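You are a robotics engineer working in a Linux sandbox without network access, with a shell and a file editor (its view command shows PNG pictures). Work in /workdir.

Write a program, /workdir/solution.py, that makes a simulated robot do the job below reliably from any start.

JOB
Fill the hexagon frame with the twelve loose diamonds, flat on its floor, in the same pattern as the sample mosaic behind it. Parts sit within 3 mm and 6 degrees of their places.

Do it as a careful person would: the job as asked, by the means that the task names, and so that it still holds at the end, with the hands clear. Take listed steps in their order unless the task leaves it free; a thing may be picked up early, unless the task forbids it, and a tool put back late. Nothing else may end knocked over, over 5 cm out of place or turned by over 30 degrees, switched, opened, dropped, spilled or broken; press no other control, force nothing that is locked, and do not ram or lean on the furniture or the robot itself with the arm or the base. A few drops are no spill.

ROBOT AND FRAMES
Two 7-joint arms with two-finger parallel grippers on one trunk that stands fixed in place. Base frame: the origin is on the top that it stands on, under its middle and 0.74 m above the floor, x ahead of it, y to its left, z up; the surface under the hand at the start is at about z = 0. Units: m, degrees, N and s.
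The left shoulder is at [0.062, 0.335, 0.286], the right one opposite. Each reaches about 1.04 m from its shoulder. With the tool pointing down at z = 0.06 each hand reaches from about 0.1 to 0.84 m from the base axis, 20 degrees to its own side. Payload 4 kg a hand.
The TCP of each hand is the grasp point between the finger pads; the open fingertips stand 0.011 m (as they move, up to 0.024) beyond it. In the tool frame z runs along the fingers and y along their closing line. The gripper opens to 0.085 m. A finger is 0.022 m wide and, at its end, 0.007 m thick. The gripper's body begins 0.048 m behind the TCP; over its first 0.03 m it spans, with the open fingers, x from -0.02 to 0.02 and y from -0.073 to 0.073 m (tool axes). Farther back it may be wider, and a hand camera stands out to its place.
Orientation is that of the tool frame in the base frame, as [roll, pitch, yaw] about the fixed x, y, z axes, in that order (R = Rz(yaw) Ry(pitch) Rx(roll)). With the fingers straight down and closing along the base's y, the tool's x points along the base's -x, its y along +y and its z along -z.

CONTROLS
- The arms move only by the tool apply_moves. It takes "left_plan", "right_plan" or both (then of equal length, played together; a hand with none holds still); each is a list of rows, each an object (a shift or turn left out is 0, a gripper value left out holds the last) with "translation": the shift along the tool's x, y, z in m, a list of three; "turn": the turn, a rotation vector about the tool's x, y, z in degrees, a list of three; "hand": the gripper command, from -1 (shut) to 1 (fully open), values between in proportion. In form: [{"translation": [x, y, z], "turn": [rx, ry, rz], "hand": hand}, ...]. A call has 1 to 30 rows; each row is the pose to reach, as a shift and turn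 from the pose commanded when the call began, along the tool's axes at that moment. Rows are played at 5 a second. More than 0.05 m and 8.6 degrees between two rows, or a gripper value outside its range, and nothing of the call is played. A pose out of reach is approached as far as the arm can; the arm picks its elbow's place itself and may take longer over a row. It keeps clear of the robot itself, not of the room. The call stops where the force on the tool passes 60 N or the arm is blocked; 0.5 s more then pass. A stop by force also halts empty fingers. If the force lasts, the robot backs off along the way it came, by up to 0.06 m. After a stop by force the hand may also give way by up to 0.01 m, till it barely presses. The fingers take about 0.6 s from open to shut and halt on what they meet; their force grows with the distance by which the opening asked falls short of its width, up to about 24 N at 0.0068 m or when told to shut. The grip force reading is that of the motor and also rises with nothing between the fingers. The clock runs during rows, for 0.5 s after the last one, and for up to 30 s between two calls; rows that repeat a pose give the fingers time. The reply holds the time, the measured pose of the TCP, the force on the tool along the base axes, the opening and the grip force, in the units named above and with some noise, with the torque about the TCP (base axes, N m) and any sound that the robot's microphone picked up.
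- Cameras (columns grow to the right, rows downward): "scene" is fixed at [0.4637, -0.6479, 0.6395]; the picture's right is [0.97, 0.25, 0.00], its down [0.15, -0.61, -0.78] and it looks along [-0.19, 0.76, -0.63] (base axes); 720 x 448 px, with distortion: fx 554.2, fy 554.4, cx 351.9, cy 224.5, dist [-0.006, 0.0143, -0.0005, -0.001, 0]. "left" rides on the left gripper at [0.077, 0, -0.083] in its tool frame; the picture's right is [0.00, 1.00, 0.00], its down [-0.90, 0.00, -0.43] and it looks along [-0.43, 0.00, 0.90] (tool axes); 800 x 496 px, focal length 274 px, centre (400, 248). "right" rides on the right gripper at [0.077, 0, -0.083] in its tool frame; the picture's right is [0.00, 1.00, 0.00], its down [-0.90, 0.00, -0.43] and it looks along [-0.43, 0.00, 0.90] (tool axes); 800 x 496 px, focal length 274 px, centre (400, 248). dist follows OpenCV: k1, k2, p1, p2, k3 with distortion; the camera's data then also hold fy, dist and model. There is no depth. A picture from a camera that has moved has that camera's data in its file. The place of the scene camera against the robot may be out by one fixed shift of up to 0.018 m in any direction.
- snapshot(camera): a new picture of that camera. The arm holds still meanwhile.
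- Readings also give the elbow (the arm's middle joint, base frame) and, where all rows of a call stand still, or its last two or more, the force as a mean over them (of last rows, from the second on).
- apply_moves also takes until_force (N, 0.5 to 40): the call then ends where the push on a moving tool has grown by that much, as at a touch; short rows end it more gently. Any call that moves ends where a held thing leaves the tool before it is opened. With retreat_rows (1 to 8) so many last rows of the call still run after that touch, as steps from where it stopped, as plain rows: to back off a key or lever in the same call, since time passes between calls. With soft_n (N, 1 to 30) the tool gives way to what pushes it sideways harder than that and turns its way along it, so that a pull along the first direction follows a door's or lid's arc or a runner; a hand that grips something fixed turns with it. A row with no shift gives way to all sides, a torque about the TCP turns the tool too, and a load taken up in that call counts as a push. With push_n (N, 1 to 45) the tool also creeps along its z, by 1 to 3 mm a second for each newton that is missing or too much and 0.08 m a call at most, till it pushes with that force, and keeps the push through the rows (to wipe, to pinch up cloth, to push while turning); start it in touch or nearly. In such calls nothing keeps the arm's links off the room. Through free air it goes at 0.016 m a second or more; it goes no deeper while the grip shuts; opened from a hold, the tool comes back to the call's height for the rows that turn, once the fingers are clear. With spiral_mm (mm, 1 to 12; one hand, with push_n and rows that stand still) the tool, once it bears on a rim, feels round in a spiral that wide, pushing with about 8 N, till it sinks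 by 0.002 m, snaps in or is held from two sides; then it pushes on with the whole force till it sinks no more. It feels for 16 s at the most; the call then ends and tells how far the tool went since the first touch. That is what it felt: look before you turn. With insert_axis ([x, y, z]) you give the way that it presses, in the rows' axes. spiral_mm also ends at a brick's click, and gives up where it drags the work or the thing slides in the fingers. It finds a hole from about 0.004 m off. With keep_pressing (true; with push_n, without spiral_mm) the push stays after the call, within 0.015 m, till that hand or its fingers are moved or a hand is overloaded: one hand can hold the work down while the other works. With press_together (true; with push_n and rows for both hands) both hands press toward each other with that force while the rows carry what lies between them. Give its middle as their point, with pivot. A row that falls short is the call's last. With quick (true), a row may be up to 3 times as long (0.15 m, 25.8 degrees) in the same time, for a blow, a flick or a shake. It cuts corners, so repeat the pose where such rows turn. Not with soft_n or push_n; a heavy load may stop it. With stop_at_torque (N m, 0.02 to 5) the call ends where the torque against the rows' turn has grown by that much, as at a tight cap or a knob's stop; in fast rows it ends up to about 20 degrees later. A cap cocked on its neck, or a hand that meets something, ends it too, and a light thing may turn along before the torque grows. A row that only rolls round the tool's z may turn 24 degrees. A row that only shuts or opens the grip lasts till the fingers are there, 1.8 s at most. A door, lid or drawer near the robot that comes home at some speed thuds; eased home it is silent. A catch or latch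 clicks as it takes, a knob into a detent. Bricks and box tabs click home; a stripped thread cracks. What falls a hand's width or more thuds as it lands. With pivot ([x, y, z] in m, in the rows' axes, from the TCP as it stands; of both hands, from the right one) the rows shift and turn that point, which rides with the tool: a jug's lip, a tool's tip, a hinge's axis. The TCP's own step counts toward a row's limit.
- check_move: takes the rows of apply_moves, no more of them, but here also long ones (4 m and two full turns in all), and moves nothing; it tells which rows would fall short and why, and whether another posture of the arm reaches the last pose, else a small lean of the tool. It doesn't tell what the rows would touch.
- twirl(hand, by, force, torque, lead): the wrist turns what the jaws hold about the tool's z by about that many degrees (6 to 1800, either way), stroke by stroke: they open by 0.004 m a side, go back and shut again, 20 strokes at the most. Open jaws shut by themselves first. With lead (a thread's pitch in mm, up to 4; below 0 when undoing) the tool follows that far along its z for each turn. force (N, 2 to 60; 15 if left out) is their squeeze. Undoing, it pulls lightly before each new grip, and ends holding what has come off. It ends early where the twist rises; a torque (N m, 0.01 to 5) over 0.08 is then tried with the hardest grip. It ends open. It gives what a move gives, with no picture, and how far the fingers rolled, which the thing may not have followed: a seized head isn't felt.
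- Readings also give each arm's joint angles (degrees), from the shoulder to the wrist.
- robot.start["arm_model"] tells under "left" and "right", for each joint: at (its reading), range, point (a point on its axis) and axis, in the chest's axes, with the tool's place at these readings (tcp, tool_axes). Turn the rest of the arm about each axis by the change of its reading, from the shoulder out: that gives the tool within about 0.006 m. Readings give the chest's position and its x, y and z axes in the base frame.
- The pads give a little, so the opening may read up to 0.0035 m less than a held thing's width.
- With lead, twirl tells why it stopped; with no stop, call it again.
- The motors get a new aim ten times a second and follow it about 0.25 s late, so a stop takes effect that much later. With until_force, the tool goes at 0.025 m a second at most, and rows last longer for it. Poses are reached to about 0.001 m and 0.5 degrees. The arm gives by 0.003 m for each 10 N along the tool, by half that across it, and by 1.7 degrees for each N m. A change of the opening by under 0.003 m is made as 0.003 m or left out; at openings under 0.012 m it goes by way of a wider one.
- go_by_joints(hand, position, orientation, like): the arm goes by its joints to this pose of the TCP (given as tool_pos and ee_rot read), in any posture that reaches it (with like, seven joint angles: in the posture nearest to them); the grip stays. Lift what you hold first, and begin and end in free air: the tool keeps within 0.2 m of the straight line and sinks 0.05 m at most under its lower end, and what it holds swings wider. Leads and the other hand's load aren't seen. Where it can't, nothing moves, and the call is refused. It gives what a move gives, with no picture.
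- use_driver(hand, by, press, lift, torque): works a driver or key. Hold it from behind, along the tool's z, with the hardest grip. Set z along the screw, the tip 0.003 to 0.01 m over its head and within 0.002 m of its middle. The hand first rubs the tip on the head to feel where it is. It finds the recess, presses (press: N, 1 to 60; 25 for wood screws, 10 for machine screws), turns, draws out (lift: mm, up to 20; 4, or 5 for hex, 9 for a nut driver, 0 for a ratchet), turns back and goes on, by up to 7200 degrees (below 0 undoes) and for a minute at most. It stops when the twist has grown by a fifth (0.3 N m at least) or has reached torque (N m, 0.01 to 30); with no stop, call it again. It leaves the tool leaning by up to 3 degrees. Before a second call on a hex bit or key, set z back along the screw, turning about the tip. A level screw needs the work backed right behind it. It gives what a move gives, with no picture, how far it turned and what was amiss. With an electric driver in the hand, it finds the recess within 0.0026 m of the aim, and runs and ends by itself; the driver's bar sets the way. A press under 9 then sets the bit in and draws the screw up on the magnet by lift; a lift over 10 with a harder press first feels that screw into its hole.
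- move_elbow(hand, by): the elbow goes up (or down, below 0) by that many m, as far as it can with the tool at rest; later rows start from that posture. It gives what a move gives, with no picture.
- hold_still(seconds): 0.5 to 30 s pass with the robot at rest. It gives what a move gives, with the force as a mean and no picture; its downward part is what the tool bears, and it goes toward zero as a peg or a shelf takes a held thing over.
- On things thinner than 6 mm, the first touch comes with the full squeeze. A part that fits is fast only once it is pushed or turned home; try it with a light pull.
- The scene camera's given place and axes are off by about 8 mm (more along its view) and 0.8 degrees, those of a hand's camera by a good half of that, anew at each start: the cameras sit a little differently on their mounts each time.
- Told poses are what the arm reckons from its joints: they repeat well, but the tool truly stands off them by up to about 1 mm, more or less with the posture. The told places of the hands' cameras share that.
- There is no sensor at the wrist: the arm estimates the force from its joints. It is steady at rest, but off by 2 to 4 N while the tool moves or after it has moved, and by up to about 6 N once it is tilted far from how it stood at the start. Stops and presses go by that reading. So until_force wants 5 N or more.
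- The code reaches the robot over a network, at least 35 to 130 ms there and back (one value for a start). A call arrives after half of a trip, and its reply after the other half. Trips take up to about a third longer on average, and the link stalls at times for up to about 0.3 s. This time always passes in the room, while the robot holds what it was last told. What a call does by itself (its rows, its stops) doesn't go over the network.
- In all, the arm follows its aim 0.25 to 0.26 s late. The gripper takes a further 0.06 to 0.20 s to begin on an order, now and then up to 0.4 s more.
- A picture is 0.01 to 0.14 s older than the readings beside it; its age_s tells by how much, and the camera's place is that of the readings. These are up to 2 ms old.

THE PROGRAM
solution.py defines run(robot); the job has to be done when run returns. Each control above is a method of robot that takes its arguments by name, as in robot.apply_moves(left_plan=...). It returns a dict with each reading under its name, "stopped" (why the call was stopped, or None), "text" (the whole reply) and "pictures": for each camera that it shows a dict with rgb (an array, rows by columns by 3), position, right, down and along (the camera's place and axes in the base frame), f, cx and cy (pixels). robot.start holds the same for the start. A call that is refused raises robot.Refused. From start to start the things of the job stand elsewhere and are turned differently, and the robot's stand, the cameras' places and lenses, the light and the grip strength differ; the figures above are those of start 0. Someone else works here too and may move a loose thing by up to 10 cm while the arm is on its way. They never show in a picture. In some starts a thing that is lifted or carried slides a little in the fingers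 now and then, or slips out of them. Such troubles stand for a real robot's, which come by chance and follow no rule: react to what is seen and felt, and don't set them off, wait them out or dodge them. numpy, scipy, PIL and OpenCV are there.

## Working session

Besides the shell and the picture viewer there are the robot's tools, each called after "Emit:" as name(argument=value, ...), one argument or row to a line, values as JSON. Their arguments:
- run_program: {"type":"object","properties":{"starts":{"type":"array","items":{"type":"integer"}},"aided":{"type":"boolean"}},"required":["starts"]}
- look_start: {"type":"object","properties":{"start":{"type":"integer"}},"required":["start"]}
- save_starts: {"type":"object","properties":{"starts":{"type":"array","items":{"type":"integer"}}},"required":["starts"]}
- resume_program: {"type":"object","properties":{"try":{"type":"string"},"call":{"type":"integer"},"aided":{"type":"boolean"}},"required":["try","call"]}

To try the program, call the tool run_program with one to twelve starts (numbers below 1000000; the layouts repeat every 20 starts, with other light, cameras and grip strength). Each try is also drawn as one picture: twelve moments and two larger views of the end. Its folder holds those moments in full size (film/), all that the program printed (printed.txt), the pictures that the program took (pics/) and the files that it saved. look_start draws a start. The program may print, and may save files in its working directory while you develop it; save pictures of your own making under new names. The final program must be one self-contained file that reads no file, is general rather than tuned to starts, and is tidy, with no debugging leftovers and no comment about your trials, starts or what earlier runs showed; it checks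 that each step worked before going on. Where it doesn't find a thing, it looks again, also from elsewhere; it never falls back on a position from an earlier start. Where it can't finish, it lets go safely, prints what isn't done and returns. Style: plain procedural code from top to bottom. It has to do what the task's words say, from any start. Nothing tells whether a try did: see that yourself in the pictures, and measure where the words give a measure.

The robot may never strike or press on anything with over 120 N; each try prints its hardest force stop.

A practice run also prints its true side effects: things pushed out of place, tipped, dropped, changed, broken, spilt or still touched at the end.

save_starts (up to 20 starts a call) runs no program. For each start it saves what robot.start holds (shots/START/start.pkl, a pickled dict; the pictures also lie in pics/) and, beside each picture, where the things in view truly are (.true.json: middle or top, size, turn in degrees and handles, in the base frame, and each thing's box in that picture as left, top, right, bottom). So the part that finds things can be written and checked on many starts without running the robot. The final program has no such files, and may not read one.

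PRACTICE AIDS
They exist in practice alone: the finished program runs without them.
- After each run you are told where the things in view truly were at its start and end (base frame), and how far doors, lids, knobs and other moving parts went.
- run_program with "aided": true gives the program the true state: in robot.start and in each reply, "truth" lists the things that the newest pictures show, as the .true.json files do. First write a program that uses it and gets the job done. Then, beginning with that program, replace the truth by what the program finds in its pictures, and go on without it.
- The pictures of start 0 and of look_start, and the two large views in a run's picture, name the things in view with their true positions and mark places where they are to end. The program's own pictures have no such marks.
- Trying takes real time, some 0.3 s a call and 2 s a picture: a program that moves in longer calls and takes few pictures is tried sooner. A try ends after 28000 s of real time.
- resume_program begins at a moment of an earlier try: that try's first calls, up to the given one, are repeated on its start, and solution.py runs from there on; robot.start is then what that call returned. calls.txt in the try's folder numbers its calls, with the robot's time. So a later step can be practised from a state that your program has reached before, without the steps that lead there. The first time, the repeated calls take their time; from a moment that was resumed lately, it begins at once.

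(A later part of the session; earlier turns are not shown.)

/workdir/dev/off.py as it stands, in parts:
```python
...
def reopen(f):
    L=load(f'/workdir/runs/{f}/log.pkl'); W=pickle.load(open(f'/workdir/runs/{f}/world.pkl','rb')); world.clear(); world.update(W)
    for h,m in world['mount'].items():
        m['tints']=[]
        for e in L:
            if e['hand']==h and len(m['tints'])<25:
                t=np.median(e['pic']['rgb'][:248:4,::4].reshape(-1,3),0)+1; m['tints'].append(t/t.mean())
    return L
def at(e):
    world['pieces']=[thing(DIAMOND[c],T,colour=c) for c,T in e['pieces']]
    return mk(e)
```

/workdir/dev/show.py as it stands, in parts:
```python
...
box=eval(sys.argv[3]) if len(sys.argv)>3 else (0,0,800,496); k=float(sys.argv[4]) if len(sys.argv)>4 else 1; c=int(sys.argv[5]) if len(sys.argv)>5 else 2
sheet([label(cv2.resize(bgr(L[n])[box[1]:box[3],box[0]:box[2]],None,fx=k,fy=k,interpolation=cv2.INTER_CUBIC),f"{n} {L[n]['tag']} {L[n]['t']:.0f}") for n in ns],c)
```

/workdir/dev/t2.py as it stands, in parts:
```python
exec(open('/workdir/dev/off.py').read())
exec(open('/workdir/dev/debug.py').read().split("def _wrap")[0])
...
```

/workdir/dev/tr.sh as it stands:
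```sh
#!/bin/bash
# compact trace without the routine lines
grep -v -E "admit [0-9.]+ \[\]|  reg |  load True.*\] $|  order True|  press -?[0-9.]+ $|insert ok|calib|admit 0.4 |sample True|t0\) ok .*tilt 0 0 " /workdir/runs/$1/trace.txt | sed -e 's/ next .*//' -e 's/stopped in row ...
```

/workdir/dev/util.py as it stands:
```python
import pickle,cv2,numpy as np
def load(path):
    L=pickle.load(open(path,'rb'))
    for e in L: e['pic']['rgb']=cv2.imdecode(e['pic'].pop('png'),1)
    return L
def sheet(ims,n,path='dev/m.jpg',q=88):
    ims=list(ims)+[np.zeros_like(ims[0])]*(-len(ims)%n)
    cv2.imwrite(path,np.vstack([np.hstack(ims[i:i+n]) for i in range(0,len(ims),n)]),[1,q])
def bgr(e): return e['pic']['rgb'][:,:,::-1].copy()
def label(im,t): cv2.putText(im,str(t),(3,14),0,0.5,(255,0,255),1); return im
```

Emit:
run_program(
  starts=[127,125,128,129],
)

```text
start 127: the program ran to its end; ended at 900 s after 579 calls; force stops 0; side effects: none; picture: runs/019_start127/film.png
truly, at the start (base frame, m): beige diamond middle [0.086, 0.078, 0.008], turned -67.0 degrees; beige diamond middle [0.196, -0.224, 0.008], turned 67.0 degrees; beige diamond middle [0.289, 0.248, 0.008], turned -77.0 degrees; beige diamond middle [0.2, 0.168, 0.008], turned -114.0 degrees; gold diamond middle [0.212, -0.143, 0.013], turned -85.0 degrees; gold diamond middle [0.455, -0.121, 0.013], turned -15.0 degrees; gold diamond middle [0.406, 0.165, 0.013], turned -67.0 degrees; gold diamond middle [0.451, -0.226, 0.013], turned -81.0 degrees; black diamond middle [0.478, 0.155, 0.017], turned -69.0 degrees; black diamond middle [0.114, -0.211, 0.017], turned 127.0 degrees; black diamond middle [0.121, -0.06, 0.017], turned -76.0 degrees; black diamond middle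 [0.289, 0.131, 0.017], turned -118.0 degrees; sample mosaic middle [0.49, 0.014, 0.068], turned -84.0 degrees; hexagon frame middle [0.285, -0.002, 0.011], turned -90.0 degrees; end stop middle [0.36, -0.447, 0.021], turned -90.0 degrees; letter e block middle [0.285, -0.412, 0.015], turned -96.0 degrees
truly, at the end (base frame, m): beige diamond middle [0.329, 0.024, 0.018], turned -60.0 degrees; beige diamond middle [0.27, 0.024, 0.018], turned 120.0 degrees; beige diamond middle [0.3, -0.028, 0.018], turned -60.0 degrees; beige diamond middle [0.24, -0.027, 0.018], turned -60.0 degrees; gold diamond middle [0.285, -0.053, 0.023], turned 0.0 degrees; gold diamond middle [0.255, -0.002, 0.023], turned -179.0 degrees; gold diamond middle [0.285, 0.049, 0.023], turned 0.0 degrees; gold diamond middle [0.315, -0.002, 0.023], turned 1.0 degrees; black diamond middle [0.27, -0.027, 0.027], turned -120.0 degrees; black diamond middle [0.241, 0.024, 0.027], turned -120.0 degrees; black diamond middle [0.3, 0.024, 0.027], turned -120.0 degrees; black diamond middle [0.329, -0.028, 0.027], turned -119.0 degrees; hexagon frame middle [0.285, -0.002, 0.011], turned -90.0 degrees; sample mosaic middle [0.49, 0.014, 0.068], turned -84.0 degrees; stamp holder middle [0.275, -0.622, 0.041], turned -90.0 degrees; letter s block middle [0.225, -0.482, 0.015], turned 5.0 degrees
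The mosaic is complete.
cpu 204 pics 140 {'FAILED': 0, 'SLID': 2, 'left the tool': 0, 'stock': 11, 'SEEK': 0, 'bring_in': 1, 'order False': 0, 'HIGH': 0}

start 125: the program ran to its end; ended at 920 s after 590 calls; force stops 0; side effects: none; picture: runs/019_start125/film.png
truly, at the start (base frame, m): beige diamond middle [0.135, 0.107, 0.008], turned -68.0 degrees; beige diamond middle [0.273, -0.282, 0.008], turned -69.0 degrees; beige diamond middle [0.301, 0.258, 0.008], turned -101.0 degrees; beige diamond middle [0.217, 0.283, 0.008], turned 114.0 degrees; gold diamond middle [0.278, -0.141, 0.013], turned -105.0 degrees; gold diamond middle [0.419, -0.118, 0.013], turned -115.0 degrees; gold diamond middle [0.354, 0.168, 0.013], turned -87.0 degrees; gold diamond middle [0.377, -0.268, 0.013], turned -75.0 degrees; black diamond middle [0.382, 0.276, 0.017], turned -122.0 degrees; black diamond middle [0.093, -0.114, 0.017], turned -119.0 degrees; black diamond middle [0.17, -0.149, 0.017], turned -117.0 degrees; black diamond middle [0.284, 0.151, 0.017], turned -104.0 degrees; sample mosaic middle [0.494, 0.029, 0.068], turned -77.0 degrees; hexagon frame middle [0.285, -0.002, 0.011], turned -90.0 degrees; teal t-shirt middle [0.328, 0.612, 0.032], its own corners (two of the hem, then the upper outer ends) [[0.303, 0.584, 0.002], [0.313, 0.643, 0.001], [0.298, 0.702, 0.001], [0.372, 0.567, 0.001]], the middle of its top edge [0.343, 0.635, 0.061], 19% lying open
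truly, at the end (base frame, m): beige diamond middle [0.241, -0.028, 0.018], turned -60.0 degrees; beige diamond middle [0.271, 0.024, 0.018], turned -60.0 degrees; beige diamond middle [0.3, -0.028, 0.018], turned -60.0 degrees; beige diamond middle [0.33, 0.024, 0.018], turned 120.0 degrees; gold diamond middle [0.286, -0.053, 0.023], turned 180.0 degrees; gold diamond middle [0.315, -0.002, 0.023], turned 0.0 degrees; gold diamond middle [0.285, 0.05, 0.023], turned 0.0 degrees; gold diamond middle [0.255, -0.002, 0.023], turned 0.0 degrees; black diamond middle [0.33, -0.027, 0.027], turned -120.0 degrees; black diamond middle [0.241, 0.024, 0.027], turned -120.0 degrees; black diamond middle [0.3, 0.024, 0.027], turned -120.0 degrees; black diamond middle [0.27, -0.028, 0.027], turned -120.0 degrees; hexagon frame middle [0.285, -0.002, 0.011], turned -90.0 degrees; sample mosaic middle [0.494, 0.029, 0.068], turned -77.0 degrees; stamp holder middle [0.275, -0.622, 0.041], turned -90.0 degrees; letter s block middle [0.225, -0.482, 0.015], turned 5.0 degrees
The mosaic is complete.
cpu 133 pics 146 {'FAILED': 3, 'SLID': 6, 'left the tool': 0, 'stock': 12, 'SEEK': 0, 'bring_in': 1, 'order False': 0, 'HIGH': 0}

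start 128: the program ran to its end; ended at 963 s after 605 calls; force stops 0; side effects: none; picture: runs/019_start128/film.png
truly, at the start (base frame, m): beige diamond middle [0.215, 0.197, 0.008], turned -75.0 degrees; beige diamond middle [0.339, -0.136, 0.008], turned 57.0 degrees; beige diamond middle [0.362, 0.287, 0.008], turned -92.0 degrees; beige diamond middle [0.258, 0.278, 0.008], turned 8.0 degrees; gold diamond middle [0.254, -0.106, 0.013], turned -108.0 degrees; gold diamond middle [0.444, -0.105, 0.013], turned -90.0 degrees; gold diamond middle [0.428, 0.182, 0.013], turned -47.0 degrees; gold diamond middle [0.421, -0.225, 0.013], turned -84.0 degrees; black diamond middle [0.434, 0.296, 0.017], turned 141.0 degrees; black diamond middle [0.236, -0.225, 0.017], turned -114.0 degrees; black diamond middle [0.16, -0.014, 0.017], turned -88.0 degrees; black diamond middle [0.326, 0.184, 0.017], turned -108.0 degrees; sample mosaic middle [0.605, 0.001, 0.068], turned -119.0 degrees; hexagon frame middle [0.335, 0.048, 0.011], turned -90.0 degrees; teal t-shirt middle [0.378, 0.662, 0.032], its own corners (two of the hem, then the upper outer ends) [[0.352, 0.634, 0.002], [0.363, 0.693, 0.001], [0.348, 0.752, 0.001], [0.422, 0.617, 0.001]], the middle of its top edge [0.393, 0.685, 0.061], 19% lying open; letter e block middle [0.335, -0.362, 0.015], turned -96.0 degrees
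truly, at the end (base frame, m): beige diamond middle [0.38, 0.074, 0.018], turned -60.0 degrees; beige diamond middle [0.351, 0.023, 0.018], turned 120.0 degrees; beige diamond middle [0.292, 0.023, 0.018], turned -60.0 degrees; beige diamond middle [0.321, 0.074, 0.018], turned 120.0 degrees; gold diamond middle [0.365, 0.048, 0.023], turned -180.0 degrees; gold diamond middle [0.336, -0.003, 0.023], turned 0.0 degrees; gold diamond middle [0.336, 0.099, 0.023], turned 0.0 degrees; gold diamond middle [0.306, 0.049, 0.023], turned 0.0 degrees; black diamond middle [0.321, 0.022, 0.027], turned 60.0 degrees; black diamond middle [0.35, 0.073, 0.027], turned -120.0 degrees; black diamond middle [0.291, 0.074, 0.027], turned -120.0 degrees; black diamond middle [0.38, 0.023, 0.027], turned -120.0 degrees; hexagon frame middle [0.335, 0.048, 0.011], turned -90.0 degrees; sample mosaic middle [0.605, 0.001, 0.068], turned -119.0 degrees; stamp holder middle [0.325, -0.572, 0.041], turned -90.0 degrees
The mosaic is complete.
cpu 237 pics 155 {'FAILED': 0, 'SLID': 1, 'left the tool': 2, 'stock': 15, 'SEEK': 1, 'bring_in': 1, 'order False': 1, 'HIGH': 0}

start 129: the program ran to its end; ended at 875 s after 584 calls; force stops 0; side effects: none; picture: runs/019_start129/film.png
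truly, at the start (base frame, m): beige diamond middle [0.153, 0.051, 0.008], turned -39.0 degrees; beige diamond middle [0.375, -0.164, 0.008], turned -116.0 degrees; beige diamond middle [0.198, 0.224, 0.008], turned -68.0 degrees; beige diamond middle [0.182, 0.142, 0.008], turned -102.0 degrees; gold diamond middle [0.289, -0.156, 0.013], turned -70.0 degrees; gold diamond middle [0.477, -0.079, 0.013], turned -104.0 degrees; gold diamond middle [0.421, 0.154, 0.013], turned -119.0 degrees; gold diamond middle [0.471, -0.208, 0.013], turned -73.0 degrees; black diamond middle [0.467, 0.249, 0.017], turned 90.0 degrees; black diamond middle [0.186, -0.169, 0.017], turned -88.0 degrees; black diamond middle [0.219, -0.076, 0.017], turned -96.0 degrees; black diamond middle [0.33, 0.151, 0.017], turned -111.0 degrees; hexagon frame middle [0.335, -0.002, 0.011], turned -90.0 degrees; sample mosaic middle [0.57, 0.103, 0.068], turned -104.0 degrees; letter e block middle [0.335, -0.412, 0.015], turned -96.0 degrees; end stop middle [0.41, -0.447, 0.021], turned -90.0 degrees
truly, at the end (base frame, m): beige diamond middle [0.29, -0.028, 0.018], turned -60.0 degrees; beige diamond middle [0.35, -0.027, 0.018], turned -60.0 degrees; beige diamond middle [0.32, 0.024, 0.018], turned -60.0 degrees; beige diamond middle [0.38, 0.024, 0.018], turned -60.0 degrees; gold diamond middle [0.305, -0.001, 0.023], turned 0.0 degrees; gold diamond middle [0.335, -0.053, 0.023], turned 0.0 degrees; gold diamond middle [0.335, 0.05, 0.023], turned 180.0 degrees; gold diamond middle [0.365, -0.002, 0.023], turned 0.0 degrees; black diamond middle [0.321, -0.027, 0.027], turned 60.0 degrees; black diamond middle [0.35, 0.024, 0.027], turned -120.0 degrees; black diamond middle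 [0.379, -0.027, 0.027], turned -120.0 degrees; black diamond middle [0.29, 0.024, 0.027], turned -120.0 degrees; hexagon frame middle [0.335, -0.002, 0.011], turned -90.0 degrees; sample mosaic middle [0.57, 0.103, 0.068], turned -104.0 degrees; teal t-shirt middle [0.378, 0.612, 0.032], its own corners (two of the hem, then the upper outer ends) [[0.353, 0.584, 0.002], [0.363, 0.643, 0.001], [0.348, 0.702, 0.001], [0.422, 0.567, 0.001]], the middle of its top edge [0.393, 0.635, 0.061], 19% lying open
The mosaic is complete.
cpu 138 pics 142 {'FAILED': 1, 'SLID': 0, 'left the tool': 0, 'stock': 12, 'SEEK': 0, 'bring_in': 2, 'order False': 0, 'HIGH': 0}
```

```bash
cd /workdir; for r in 125 128 129; do echo == $r; dev/tr.sh 019_start$r 210 | grep -v elbow; done
```

```text
== 125
[125s #19] DROPPED beige [200.74  42.13  90.18]
[141s #23]   admit 0.6 ['beige(180.6,46.7,8.0 y107 t0)0.79']
[141s #23] stock [198.66  44.5   70.03] missing [] open 11 cpu 8
[191s #30]   load True [0.31 0.29 3.06] [ 0.03 -0.04  0.07] SLID
[222s #31] bring_in left
[281s #43] DROPPED gold [330.92  50.09  94.98]
[298s #47]   admit 0.6 ['gold(308.2,131.0,14.5 y-158 t90)0.79', 'black(275.0,164.1,17.0 y84 t0)0.74']
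[298s #47] stock [325.65  52.37  70.71] missing [] open 9 cpu 12
[328s #50] set_down 0.0288 [405.76 138.92  33.3 ] [  0.4  -29.7    0.03 209.84  -0.2   -0.  ] [ 27.  37.  -3. 116.   3.  27. -32.]
[346s #54]   admit 0.6 ['beige(405.6,139.8,8.0 y150 t0)0.85']
[346s #54] stock [405.7  138.63   8.23] missing [] open 9 cpu 6
[368s #57]   load True [ 3.16 -0.45 -5.45] [ 0.05  7.05 -0.01] SLID
[368s #57] insert FAILED [ 2.04 -1.11 47.06] [0.0, 0.8, -0.4]
[375s #58]   short left [403.94 137.72  25.4 ] at [403.76 138.22  30.5 ]  6 (left hand): the force on the tool changed by as much [-1.2, 0.5, 1.5] 0.0288 [ 42  41  22 111 -27  40  -1]
[375s #58] set_down 0.0288 [403.76 138.22  30.5 ] [  0.39 -29.93   0.03 209.67   0.03   6.9 ] [ 42.  41.  22. 111. -27.  40.  -1.]
[392s #62]   admit 0.6 ['beige(400.7,139.5,8.0 y149 t0)0.85']
[392s #62] stock [404.99 138.69  15.41] missing [] open 9 cpu 6
[412s #65]   load True [ 1.61  0.6  -0.37] [ -0.06 -26.44   0.27] SLID
[412s #65] insert FAILED [ 0.98 -1.76 41.87] [0.1, -1.0, -0.3]
[419s #66]   short left [393.89 138.88  26.43] at [394.16 138.65  35.5 ]  4 (left hand): the force on the tool changed by as much [-1.0, -1.3, 0.8] 0.0288 [ 61  37  23 140 -18 -15 -27]
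[419s #66] set_down 0.0288 [394.16 138.65  35.5 ] [  0.39 -30.59   0.04 211.03   0.2  -26.3 ] [ 61.  37.  23. 140. -18. -15. -27.]
[437s #70]   admit 0.6 ['beige(411.2,138.1,8.0 y156 t0)0.86']
[437s #70] stock [405.36 137.98  18.34] missing [] open 9 cpu 6
[457s #73]   load True [ 1.56  0.6  -0.67] [ -0.05 -26.67   0.26] SLID
[457s #73] insert FAILED [ 0.92 -1.42 43.08] [0.0, -1.0, 0.0]
[461s #74]   load True [-2.31 -0.22  1.45] [ 0.01 25.37 -0.13] SLID
[465s #74] set_down 0.0288 [404.96 138.02  29.5 ] [  0.4  -29.87   0.03 210.11   0.31  -1.3 ] [ 43.  38.  20. 118. -25.  27.  -6.]
[482s #78]   admit 0.6 ['beige(405.6,138.9,8.0 y150 t0)0.85']
[482s #78] stock [405.08 137.76   8.31] missing [] open 9 cpu 6
[506s #80] DROPPED beige [370.02  69.92  93.22]
[523s #84]   admit 0.6 ['beige(365.7,77.2,8.0 y146 t0)0.87']
[523s #84] stock [368.91  70.16  72.88] missing [] open 9 cpu 7
[546s #86] DROPPED beige [323.19  23.76  87.13]
[564s #90]   admit 0.6 ['beige(329.6,23.2,18.0 y-60 t0)0.87']
[564s #90] stock [327.62  23.18  66.83] missing [] open 8 cpu 2
[580s #93]   load True [-0.19  0.27  4.33] [ 0.07  0.26 -0.32] SLID
[660s #104] pick left gold(308.6,130.3,14.5 y-159 t90) ok ['go0.85/0.8', 'go0.75/0.1'] gap 0.0288 0.0409 tilt 41 45 resid 15 roll 342 259
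[671s #105] set_down 0.0288 [226.19 150.02  34.2 ] [  0.25 -48.41   0.03 258.33 -21.34  37.56] [ 18.  47.   8. 124. -41.  54.  -2.]
[688s #109]   admit 0.6 ['gold(210.7,140.8,12.5 y59 t0)0.72']
[688s #109] stock [205.17 138.01  19.24] missing [] open 5 cpu 6
[711s #111] DROPPED gold [278.2   51.42  90.25]
[727s #115]   admit 0.6 ['gold(270.6,62.6,28.5 y4 t0)0.82']
[727s #115] stock [273.68  52.38  65.31] missing [] open 5 cpu 7
[751s #118] set_down 0.0288 [344.66 137.39  37.5 ] [  0.34 -34.96   0.04 275.1   -0.    -0.  ] [ 50.  34.  22. 126. -30.  25. -64.]
[767s #122]   admit 0.6 ['gold(345.2,138.9,12.5 y30 t0)0.79']
[767s #122] stock [345.17 137.78  12.24] missing [] open 5 cpu 6
[917s #146] stock [285.13  -1.82  -0.  ] missing [] open 0 cpu 2
== 128
[165s #27] DROPPED beige [296.13 198.38  81.12]
[181s #31]   admit 0.6 ['beige(283.3,200.6,8.0 y7 t0)0.78']
[181s #31] stock [297.55 202.43  60.51] missing [] open 9 cpu 6
[201s #33] DROPPED beige [310.32 108.12  81.96]
[217s #37]   admit 0.6 ['beige(316.5,97.7,23.4 y79 t11)0.79']
[217s #37] stock [309.99 106.87  62.34] missing [] open 9 cpu 7
[234s #39] pick right beige(316.7,97.9,23.4 y78 t11) ok ['be0.84/0.3', 'be0.83/0.2'] gap 0.0288 0.0469 tilt 11 0 resid 0 roll 130 137
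[241s #40] set_down 0.0288 [474.9 108.9  30.1] [  0.61  47.07   0.03 137.17  -0.1   -0.1 ] [46. 56. -2. 70.  2. 54. 42.]
[257s #44]   admit 0.6 ['beige(475.3,108.8,8.0 y60 t0)0.64']
[257s #44] stock [475.24 108.28   9.62] missing [] open 9 cpu 7
[281s #46] DROPPED beige [321.04  78.18  86.72]
[298s #50]   admit 0.6 ['beige(321.3,74.0,18.0 y-59 t0)0.75']
[298s #50] stock [320.44  76.34  64.67] missing [] open 8 cpu 1
[389s #64] DROPPED gold [377.76 134.46 103.51]
[404s #68]   admit 0.6 ['gold(369.3,216.0,14.5 y60 t90)0.80']
[404s #68] stock [374.42 131.57  79.18] missing [] open 5 cpu 6
[428s #68] bring_in left
[443s #74]   unreachable left [[0.34, -19.22, 0.04, 160.96], [0.23, -20.63, 0.06, 80.63]]
[454s #76] pick left gold(368.6,215.1,14.5 y60 t90) ok ['go0.91/0.5', 'go0.92/0.6'] gap 0.0288 0.0409 tilt 41 45 resid 15 roll 161 263
[457s #76]   short left [403.21 187.95  85.93] at [391.07 209.32  86.2 ]  12 (left hand): the held thing left the tool; the comma [0.4, -0.1, -1.1] 0.0 [ 27  37   6 104   0  58 -21]
[457s #76] set_down 0.0 [391.07 209.32  86.2 ] [  0.35 -20.9    0.09 200.24  10.4   16.27] [ 27.  37.   6. 104.   0.  58. -21.]
[474s #80]   admit 0.6 ['gold(400.0,265.6,14.5 y-137 t90)0.87']
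[474s #80] stock [389.18 214.27  58.79] missing [] open 5 cpu 5
[492s #82] pick left gold(399.8,264.5,14.5 y-136 t90) ok ['go0.93/0.7', 'go0.92/0.4'] gap 0.0288 0.0409 tilt 52 45 resid 0 roll 162 261
[503s #83]   short left [442.07 186.59  27.98] at [442.03 185.95  38.9 ]  1 (left hand): the held thing left the tool; the comman [1.6, -0.6, 0.5] 0.0 [  80   59   45  111    9   36 -115]
[503s #83] set_down 0.0 [442.03 185.95  38.9 ] [  0.41 -21.42   0.04 261.14  38.94 -22.55] [  80.   59.   45.  111.    9.   36. -115.]
[519s #87]   admit 0.6 ['gold(464.2,227.8,12.5 y64 t0)0.85']
[519s #87] stock [454.98 207.63  23.75] missing [] open 5 cpu 6
[537s #90]   load True [-0.07  0.32  4.18] [ 0.05 -0.45  0.11] SLID
[616s #101] DROPPED black [265.42  24.   115.57]
[631s #105] stock [270.07  23.02  85.76] missing ['black'] open 2 cpu 34
[631s #105] SEEK ['black']
[685s #113]   unreachable left [[0.71, -54.64, 0.18, 54.64]]
[707s #120] stock [334.96  48.3    0.  ] missing ['black'] open 2 cpu 33
[749s #124] stock [334.96 268.3    0.  ] missing ['black'] open 2 cpu 26
[787s #128] stock [204.96 148.3    0.  ] missing ['black'] open 2 cpu 34
[829s #132]   admit 0.6 ['black(121.3,-172.0,14.5 y46 t90)0.85']
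[829s #132] stock [204.96 -51.7    0.  ] missing [] open 2 cpu 6
[874s #138] pick left black(120.6,-172.8,14.5 y46 t90) ok ['bl0.93/0.6', 'bl0.86/0.4'] gap 0.0288 0.0409 tilt 52 45 resid 0 roll 204 92
[883s #139] set_down 0.0288 [296.43 -99.91  33.1 ] [  0.49 -61.67   0.03  91.81 -22.55  38.83] [ 32.  58.  -8.  88. -40.  61. 140.]
[899s #143]   admit 0.6 ['black(274.8,-111.9,17.0 y-0 t0)0.92']
[899s #143] stock [ 275.25 -111.8    16.9 ] missing [] open 1 cpu 5
[932s #147]   order False be0.77/0.9 be0.89/0.5 go0.71/0.6 go0.83/2.0 go0.74/0.6 go0.84/0.3 bl0.81/0.4 bl0.78/0.6 bl0.70/0.8 bl0.82/0.4
[944s #151] stock [290.98  73.42  30.02] missing [] open 0 cpu 2
[959s #155] stock [334.96  48.3    0.  ] missing [] open 0 cpu 2
== 129
[130s #23] pick right beige(182.3,141.6,8.0 y78 t0) FAILED ['be0.87/0.2', 'be0.03/0.7'] gap 0.0472 0.0469 tilt 0 0 resid 0 roll 148 78
[143s #27]   admit 0.6 ['beige(136.2,104.2,8.0 y80 t0)0.87']
[143s #27] stock [182.33 141.59   8.  ] missing [] open 10 cpu 7
[167s #29] DROPPED beige [380.71  25.47  85.26]
[184s #33]   admit 0.6 ['beige(387.0,26.6,24.0 y122 t0)0.80']
[184s #33] stock [384.87  26.74  65.36] missing [] open 10 cpu 8
[208s #36] set_down 0.0288 [256.5 138.7  28.8] [  0.51  67.68   0.03 247.68   0.1    0.1 ] [ 67.  46.   0.  93.  -1.  40. -67.]
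[223s #40]   admit 0.6 ['beige(256.3,138.9,8.0 y150 t0)0.89']
[223s #40] stock [255.38 138.42   8.44] missing [] open 10 cpu 7
[268s #46] DROPPED beige [315.6   18.21  91.81]
[284s #50]   admit 0.6 ['beige(309.6,16.5,18.0 y118 t0)0.88']
[284s #50] stock [311.98  17.7   70.69] missing [] open 9 cpu 7
[310s #53] set_down 0.0288 [255.2 138.7  28.6] [  0.51  67.81   0.03 157.91   0.     0.  ] [64. 46. -5. 93.  6. 41. 18.]
[327s #57]   admit 0.6 ['beige(255.2,139.1,8.0 y120 t0)0.90']
[327s #57] stock [255.27 138.36   8.06] missing [] open 9 cpu 6
[395s #67] DROPPED gold [383.72  35.93 104.79]
[412s #71]   admit 0.6 ['gold(324.2,107.7,14.5 y147 t8)0.76']
[412s #71] stock [378.18  36.45  80.95] missing [] open 7 cpu 7
[480s #81] pick right gold(324.5,107.3,14.5 y147 t8) ok ['go0.90/0.3', 'go0.90/0.2'] gap 0.0288 0.0469 tilt 8 0 resid 0 roll 123 128
[490s #82] set_down 0.0288 [254.8 138.4  37.9] [  0.51  67.84   0.04 127.84   0.14  -0.04] [65. 45. -3. 93.  4. 42. 50.]
[506s #86]   admit 0.6 ['gold(254.5,139.1,12.5 y150 t0)0.83']
[506s #86] stock [254.86 138.68  12.64] missing [] open 5 cpu 7
[527s #88] DROPPED gold [294.54  95.11 107.14]
[543s #92]   admit 0.6 ['gold(260.2,130.8,14.5 y-27 t90)0.79']
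[543s #92] stock [290.07  90.72  82.45] missing [] open 5 cpu 7
[564s #94] pick right gold(260.5,130.5,14.5 y-27 t90) ok ['go0.87/0.3', 'go0.77/0.1'] gap 0.0288 0.0409 tilt 52 45 resid 0 roll 195 277
[573s #95] set_down 0.0288 [276.4 166.3  29.2] [  0.55  66.84   0.03 276.6   22.37  39.28] [ 41.  61.  -4.  81. -45.  63. -43.]
[588s #99]   admit 0.6 ['gold(255.4,179.0,12.5 y120 t0)0.82']
[588s #99] stock [255.16 178.26  12.91] missing [] open 5 cpu 6
[636s #105] DROPPED black [380.36 -21.83 106.92]
[653s #109]   admit 0.6 ['black(581.0,-32.1,14.5 y-147 t90)0.89']
[653s #109] stock [381.92 -15.74  78.25] missing [] open 4 cpu 7
[702s #113] bring_in left
[792s #127] bring_in right
[802s #129] pick right black(581.7,-32.5,14.5 y-146 t90) ok ['bl0.77/0.5', 'bl0.78/0.7'] gap 0.0288 0.0409 tilt 41 45 resid 15 roll 77 89
[810s #130] set_down 0.0288 [523.9 -80.5  37.2] [  0.53  28.85   0.04  89.   -39.15 -22.39] [55. 60.  7. 80. 40. 65. 44.]
[826s #134]   admit 0.6 ['black(535.2,-99.1,17.0 y149 t0)0.85']
[826s #134] stock [ 535.42 -100.97   23.07] missing [] open 1 cpu 6
[871s #142] stock [335.06  -1.57  -0.  ] missing [] open 0 cpu 2
```

```bash
cd /workdir; grep -n -E "#(5[0-9]|6[0-9]|7[0-4])\]" runs/019_start125/trace.txt | grep -E "pick|load|insert" | cut -c1-200; cat dev/debug.py | head -90
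```

```text
44:[325s #50]   load True [-0.43  0.2  -0.02] [ 0.   -0.03 -0.01] 
51:[366s #56] pick left beige(405.8,138.6,8.0 y151 t0) ok ['be0.79/1.3', 'be0.84/0.5'] gap 0.0288 0.0469 tilt 0 0 resid 0 roll 210 199
52:[368s #57]   load True [ 3.16 -0.45 -5.45] [ 0.05  7.05 -0.01] SLID
54:[368s #57] insert FAILED [ 2.04 -1.11 47.06] [0.0, 0.8, -0.4]
55:[371s #58]   load True [-0.25 -0.03 -0.01] [ 0.01  0.01 -0.04] 
62:[410s #64] pick left beige(400.9,138.4,8.0 y149 t0) ok ['be0.79/1.2', 'be0.87/0.8'] gap 0.0288 0.0469 tilt 0 0 resid 0 roll 209 199
63:[412s #65]   load True [ 1.61  0.6  -0.37] [ -0.06 -26.44   0.27] SLID
65:[412s #65] insert FAILED [ 0.98 -1.76 41.87] [0.1, -1.0, -0.3]
66:[416s #66]   load True [0.03 0.16 0.02] [-0.01  0.    0.05] 
73:[454s #72] pick left beige(411.4,136.8,8.0 y156 t0) ok ['be0.78/1.1', 'be0.85/0.6'] gap 0.0288 0.0469 tilt 0 0 resid 0 roll 215 199
74:[457s #73]   load True [ 1.56  0.6  -0.67] [ -0.05 -26.67   0.26] SLID
76:[457s #73] insert FAILED [ 0.92 -1.42 43.08] [0.0, -1.0, 0.0]
77:[461s #74]   load True [-2.31 -0.22  1.45] [ 0.01 25.37 -0.13] SLID


# ================= development hooks (not in the final file)
import pickle as _pk, time as _tm, traceback as _tb
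np.set_printoptions(precision=2, suppress=True, linewidth=200)
_LOG = []; _OUT = []; _T0 = _tm.process_time()
def _say(*a): _OUT.append(f"[{world['reply']['time_s']:.0f}s #{len(_LOG)}] " + ' '.join(str(x) for x in a))
def _d(p):
    T = p['pose']; return f"{p['colour']}({T[0,3]*1e3:.1f},{T[1,3]*1e3:.1f},{T[2,3]*1e3:.1f} y{heading(T):.0f} t{np.degrees(np.arccos(min(1,abs(T[2,2])))):.0f})"
def _wrap(name, after=None, before=None):
    f = globals()[name]
    def g(*a, **k):
        b = before(*a, **k) if before else None
        r = f(*a, **k)
        if after: after(r, b, *a, **k)
        return r
    globals()[name] = g
def _lite(): return [(p['colour'], p['pose'].copy()) for p in world['pieces']]
def _view(v, b, picture, hand, tool, gap):
    import inspect
    pic = {k: x for k, x in picture.items() if k != 'rgb'}; pic['png'] = cv2.imencode('.png', picture['rgb'])[1]
    names = [f.function for f in inspect.stack(0) if f.function not in ('g', '_view', 'look')]
    v['n'] = len(_LOG)
    _LOG.append(dict(tag=names[0], hand=hand, pic=pic, tool=(tool[:3, 3], tool[:3, :3]), gap=gap, truth=None, t=world['reply']['time_s'], pieces=_lite()))
_wrap('make_view', _view)
def _play(r, b, hand, poses, gap=None, **o):
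    R = world['reply']
    if not r and not (opening(hand) < 0.001 and 'held' not in str(R['stopped']) and length((measured(hand) - poses[-1])[:3, 3]) < 0.0045):
        _say('  short', hand, poses[-1][:3, 3] * 1e3, 'at', measured(hand)[:3, 3] * 1e3, str(R['stopped'])[:70], R[hand + '_wrist_force'], R[hand + '_finger_gap'], np.round(R[hand + '_joint angles']).astype(int))
_wrap('play', _play)
_wrap('reachable', lambda r, b, hand, stops: r or (_OUT and 'unreachable' in _OUT[-1]) or _say('  unreachable', hand, [arm_terms(hand, s)[[0, 1, 2, 3]].round(2).tolist() for s in stops[1:2] + stops[-1:]]))
_wrap('calibrate', lambda r, b, hand, *a: _say('calib', hand, r is not None, *[x * k for x, k in zip(change(world['mount'][hand]['told'], world['mount'][hand]['pose']), (1e3, 1))], 'frame', frame_middle() * 1e3, round(heading(world['frame']['pose']), 2), 'bias', world['bias'][hand][:2, :] @ np.r_[frame_middle(), 1] * 1e3 - frame_middle()[:2] * 1e3))
_wrap('study_sample', lambda r, b, *a: _say('sample', r, ''.join(s['colour'][1] for s in world['slots'])))
_wrap('admit', lambda r, b, trials, least: trials and _say('  admit', least, [f"{_d(p)}{p['share']:.2f}" for p in world['pieces'][b:]], 'next', [f"{_d(p)}{p['share']:.2f}" for p in sorted(trials, key=lambda t: -t['share']) if not any(p is q for q in world['pieces'])][:2]), lambda *a: len(world['pieces']))
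_wrap('take_stock', lambda r, b, hand, place: _say('stock', place * 1e3, 'missing', missing_colours(), 'open', len(open_slots()), 'cpu', round(_tm.process_time() - b)), lambda *a: _tm.process_time())
_TR = []
_wrap('track', lambda r, b, views, piece, others: _TR.append(f"{piece['colour'][:2]}{r:.2f}/{length((piece['pose'] - b)[:3, 3]) * 1e3:.1f}"), lambda v, p, o: p['pose'].copy())
_wrap('pick', lambda r, b, hand, piece, plan: _say('pick', hand, _d(piece), 'ok' if r else 'FAILED', _TR, 'gap', opening(hand), round(plan['wide'], 4), 'tilt', round(tilt_of(piece['pose'] @ plan['grasp'])), round(tilt_of(plan['where'] @ plan['grasp'])), 'resid', round(tilt_of(plan['where'])), 'roll', round(arm_terms(hand, piece['pose'] @ plan['grasp'])[3]), round(arm_terms(hand, plan['where'] @ plan['grasp'])[3])), lambda *a: _TR.clear())
def _load(r, b, view, load):
    w = Rotation.from_matrix(load['pose'][:3, :3] @ b[:3, :3].T).as_rotvec(degrees=True); s = (load['pose'] - b)[:3, 3] * 1e3
    _say('  load', r, s, w, 'SLID' if length(s) > 2.4 or length(w) > 1.9 else '')
_wrap('check_load', _load, lambda v, l: l['pose'].copy())
_wrap('register', lambda r, b, view, hiding=(): hiding and _say('  reg', (view['pose'] - view['told'])[:3, 3] * 1e3))
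_wrap('insert', lambda r, b, hand, load, plan: _say('insert', 'ok' if r else 'FAILED', (measured(hand) @ load['pose'] - plan['where'])[:3, 3] * 1e3, world['reply'][hand + '_wrist_force']))
_wrap('set_down', lambda r, b, hand, *a: _say('set_down', opening(hand), measured(hand)[:3, 3] * 1e3, arm_terms(hand, measured(hand)), np.round(world['reply'][hand + '_joint angles'])))
_wrap('frame_in_order', lambda r, b, hand: _say('  order', r, ' '.join(_TR)), lambda *a: _TR.clear())
_wrap('press_home', lambda r, b, hand, *a: _say('  press', round(r * 1e3, 1), 'HIGH' if abs(r) > .0015 else ''))
_wrap('lift_elbow', lambda r, b, hand: b is world['reply'] or _say('  elbow', b[hand + '_joint angles'], world['reply'][hand + '_joint angles'], (measured(hand) - world['aim'][hand])[:3, 3] * 1e3), lambda h: world['reply'])
_wrap('bring_in', lambda r, b, hand: _say('bring_in', hand))
_wrap('seek_missing', None, lambda hand: _say('SEEK', missing_colours()))
_run = run
def run(robot):
    try: (globals().get('_test') or _run)(robot)
    except Exception: _OUT.append(_tb.format_exc()); print(_OUT[-1][-700:])
    open('trace.txt', 'w').write('\n'.join(_OUT))
    _pk.dump(_LOG, open('log.pkl', 'wb'))
    _pk.dump({k: world.get(k) for k in ('mount', 'bias', 'slots', 'fixtures', 'frame', 'calibrated', 'pieces')}, open('world.pkl', 'wb'))
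    t = '\n'.join(_OUT)
    print('cpu', round(_tm.process_time() - _T0), 'pics', len(_LOG), {k: t.count(k) for k in ('FAILED', 'SLID', 'left the tool', 'stock', 'SEEK', 'bring_in', 'order False', 'HIGH')})
```

```bash
cd /workdir; cat > /tmp/v2.py <<'E'
exec(open('/workdir/dev/off.py').read())
L=reopen('019_start125')
ims=[]
for n in (55,56,64,72,73,29):
    v=at(L[n]); im=v['rgb'][:,:,::-1][230:430,260:540]
    im=cv2.resize(im,None,fx=1.8,fy=1.8,interpolation=cv2.INTER_CUBIC); cv2.putText(im,f"{n} {L[n]['tag']}",(5,20),0,0.7,(0,0,255),2); ims.append(im)
print(L[56].keys())
cv2.imwrite('/tmp/a.png',np.vstack([np.hstack(ims[:3]),np.hstack(ims[3:])]))
E
python3 /tmp/v2.py
```

```text
dict_keys(['tag', 'hand', 'pic', 'tool', 'gap', 'truth', 't', 'pieces'])
```

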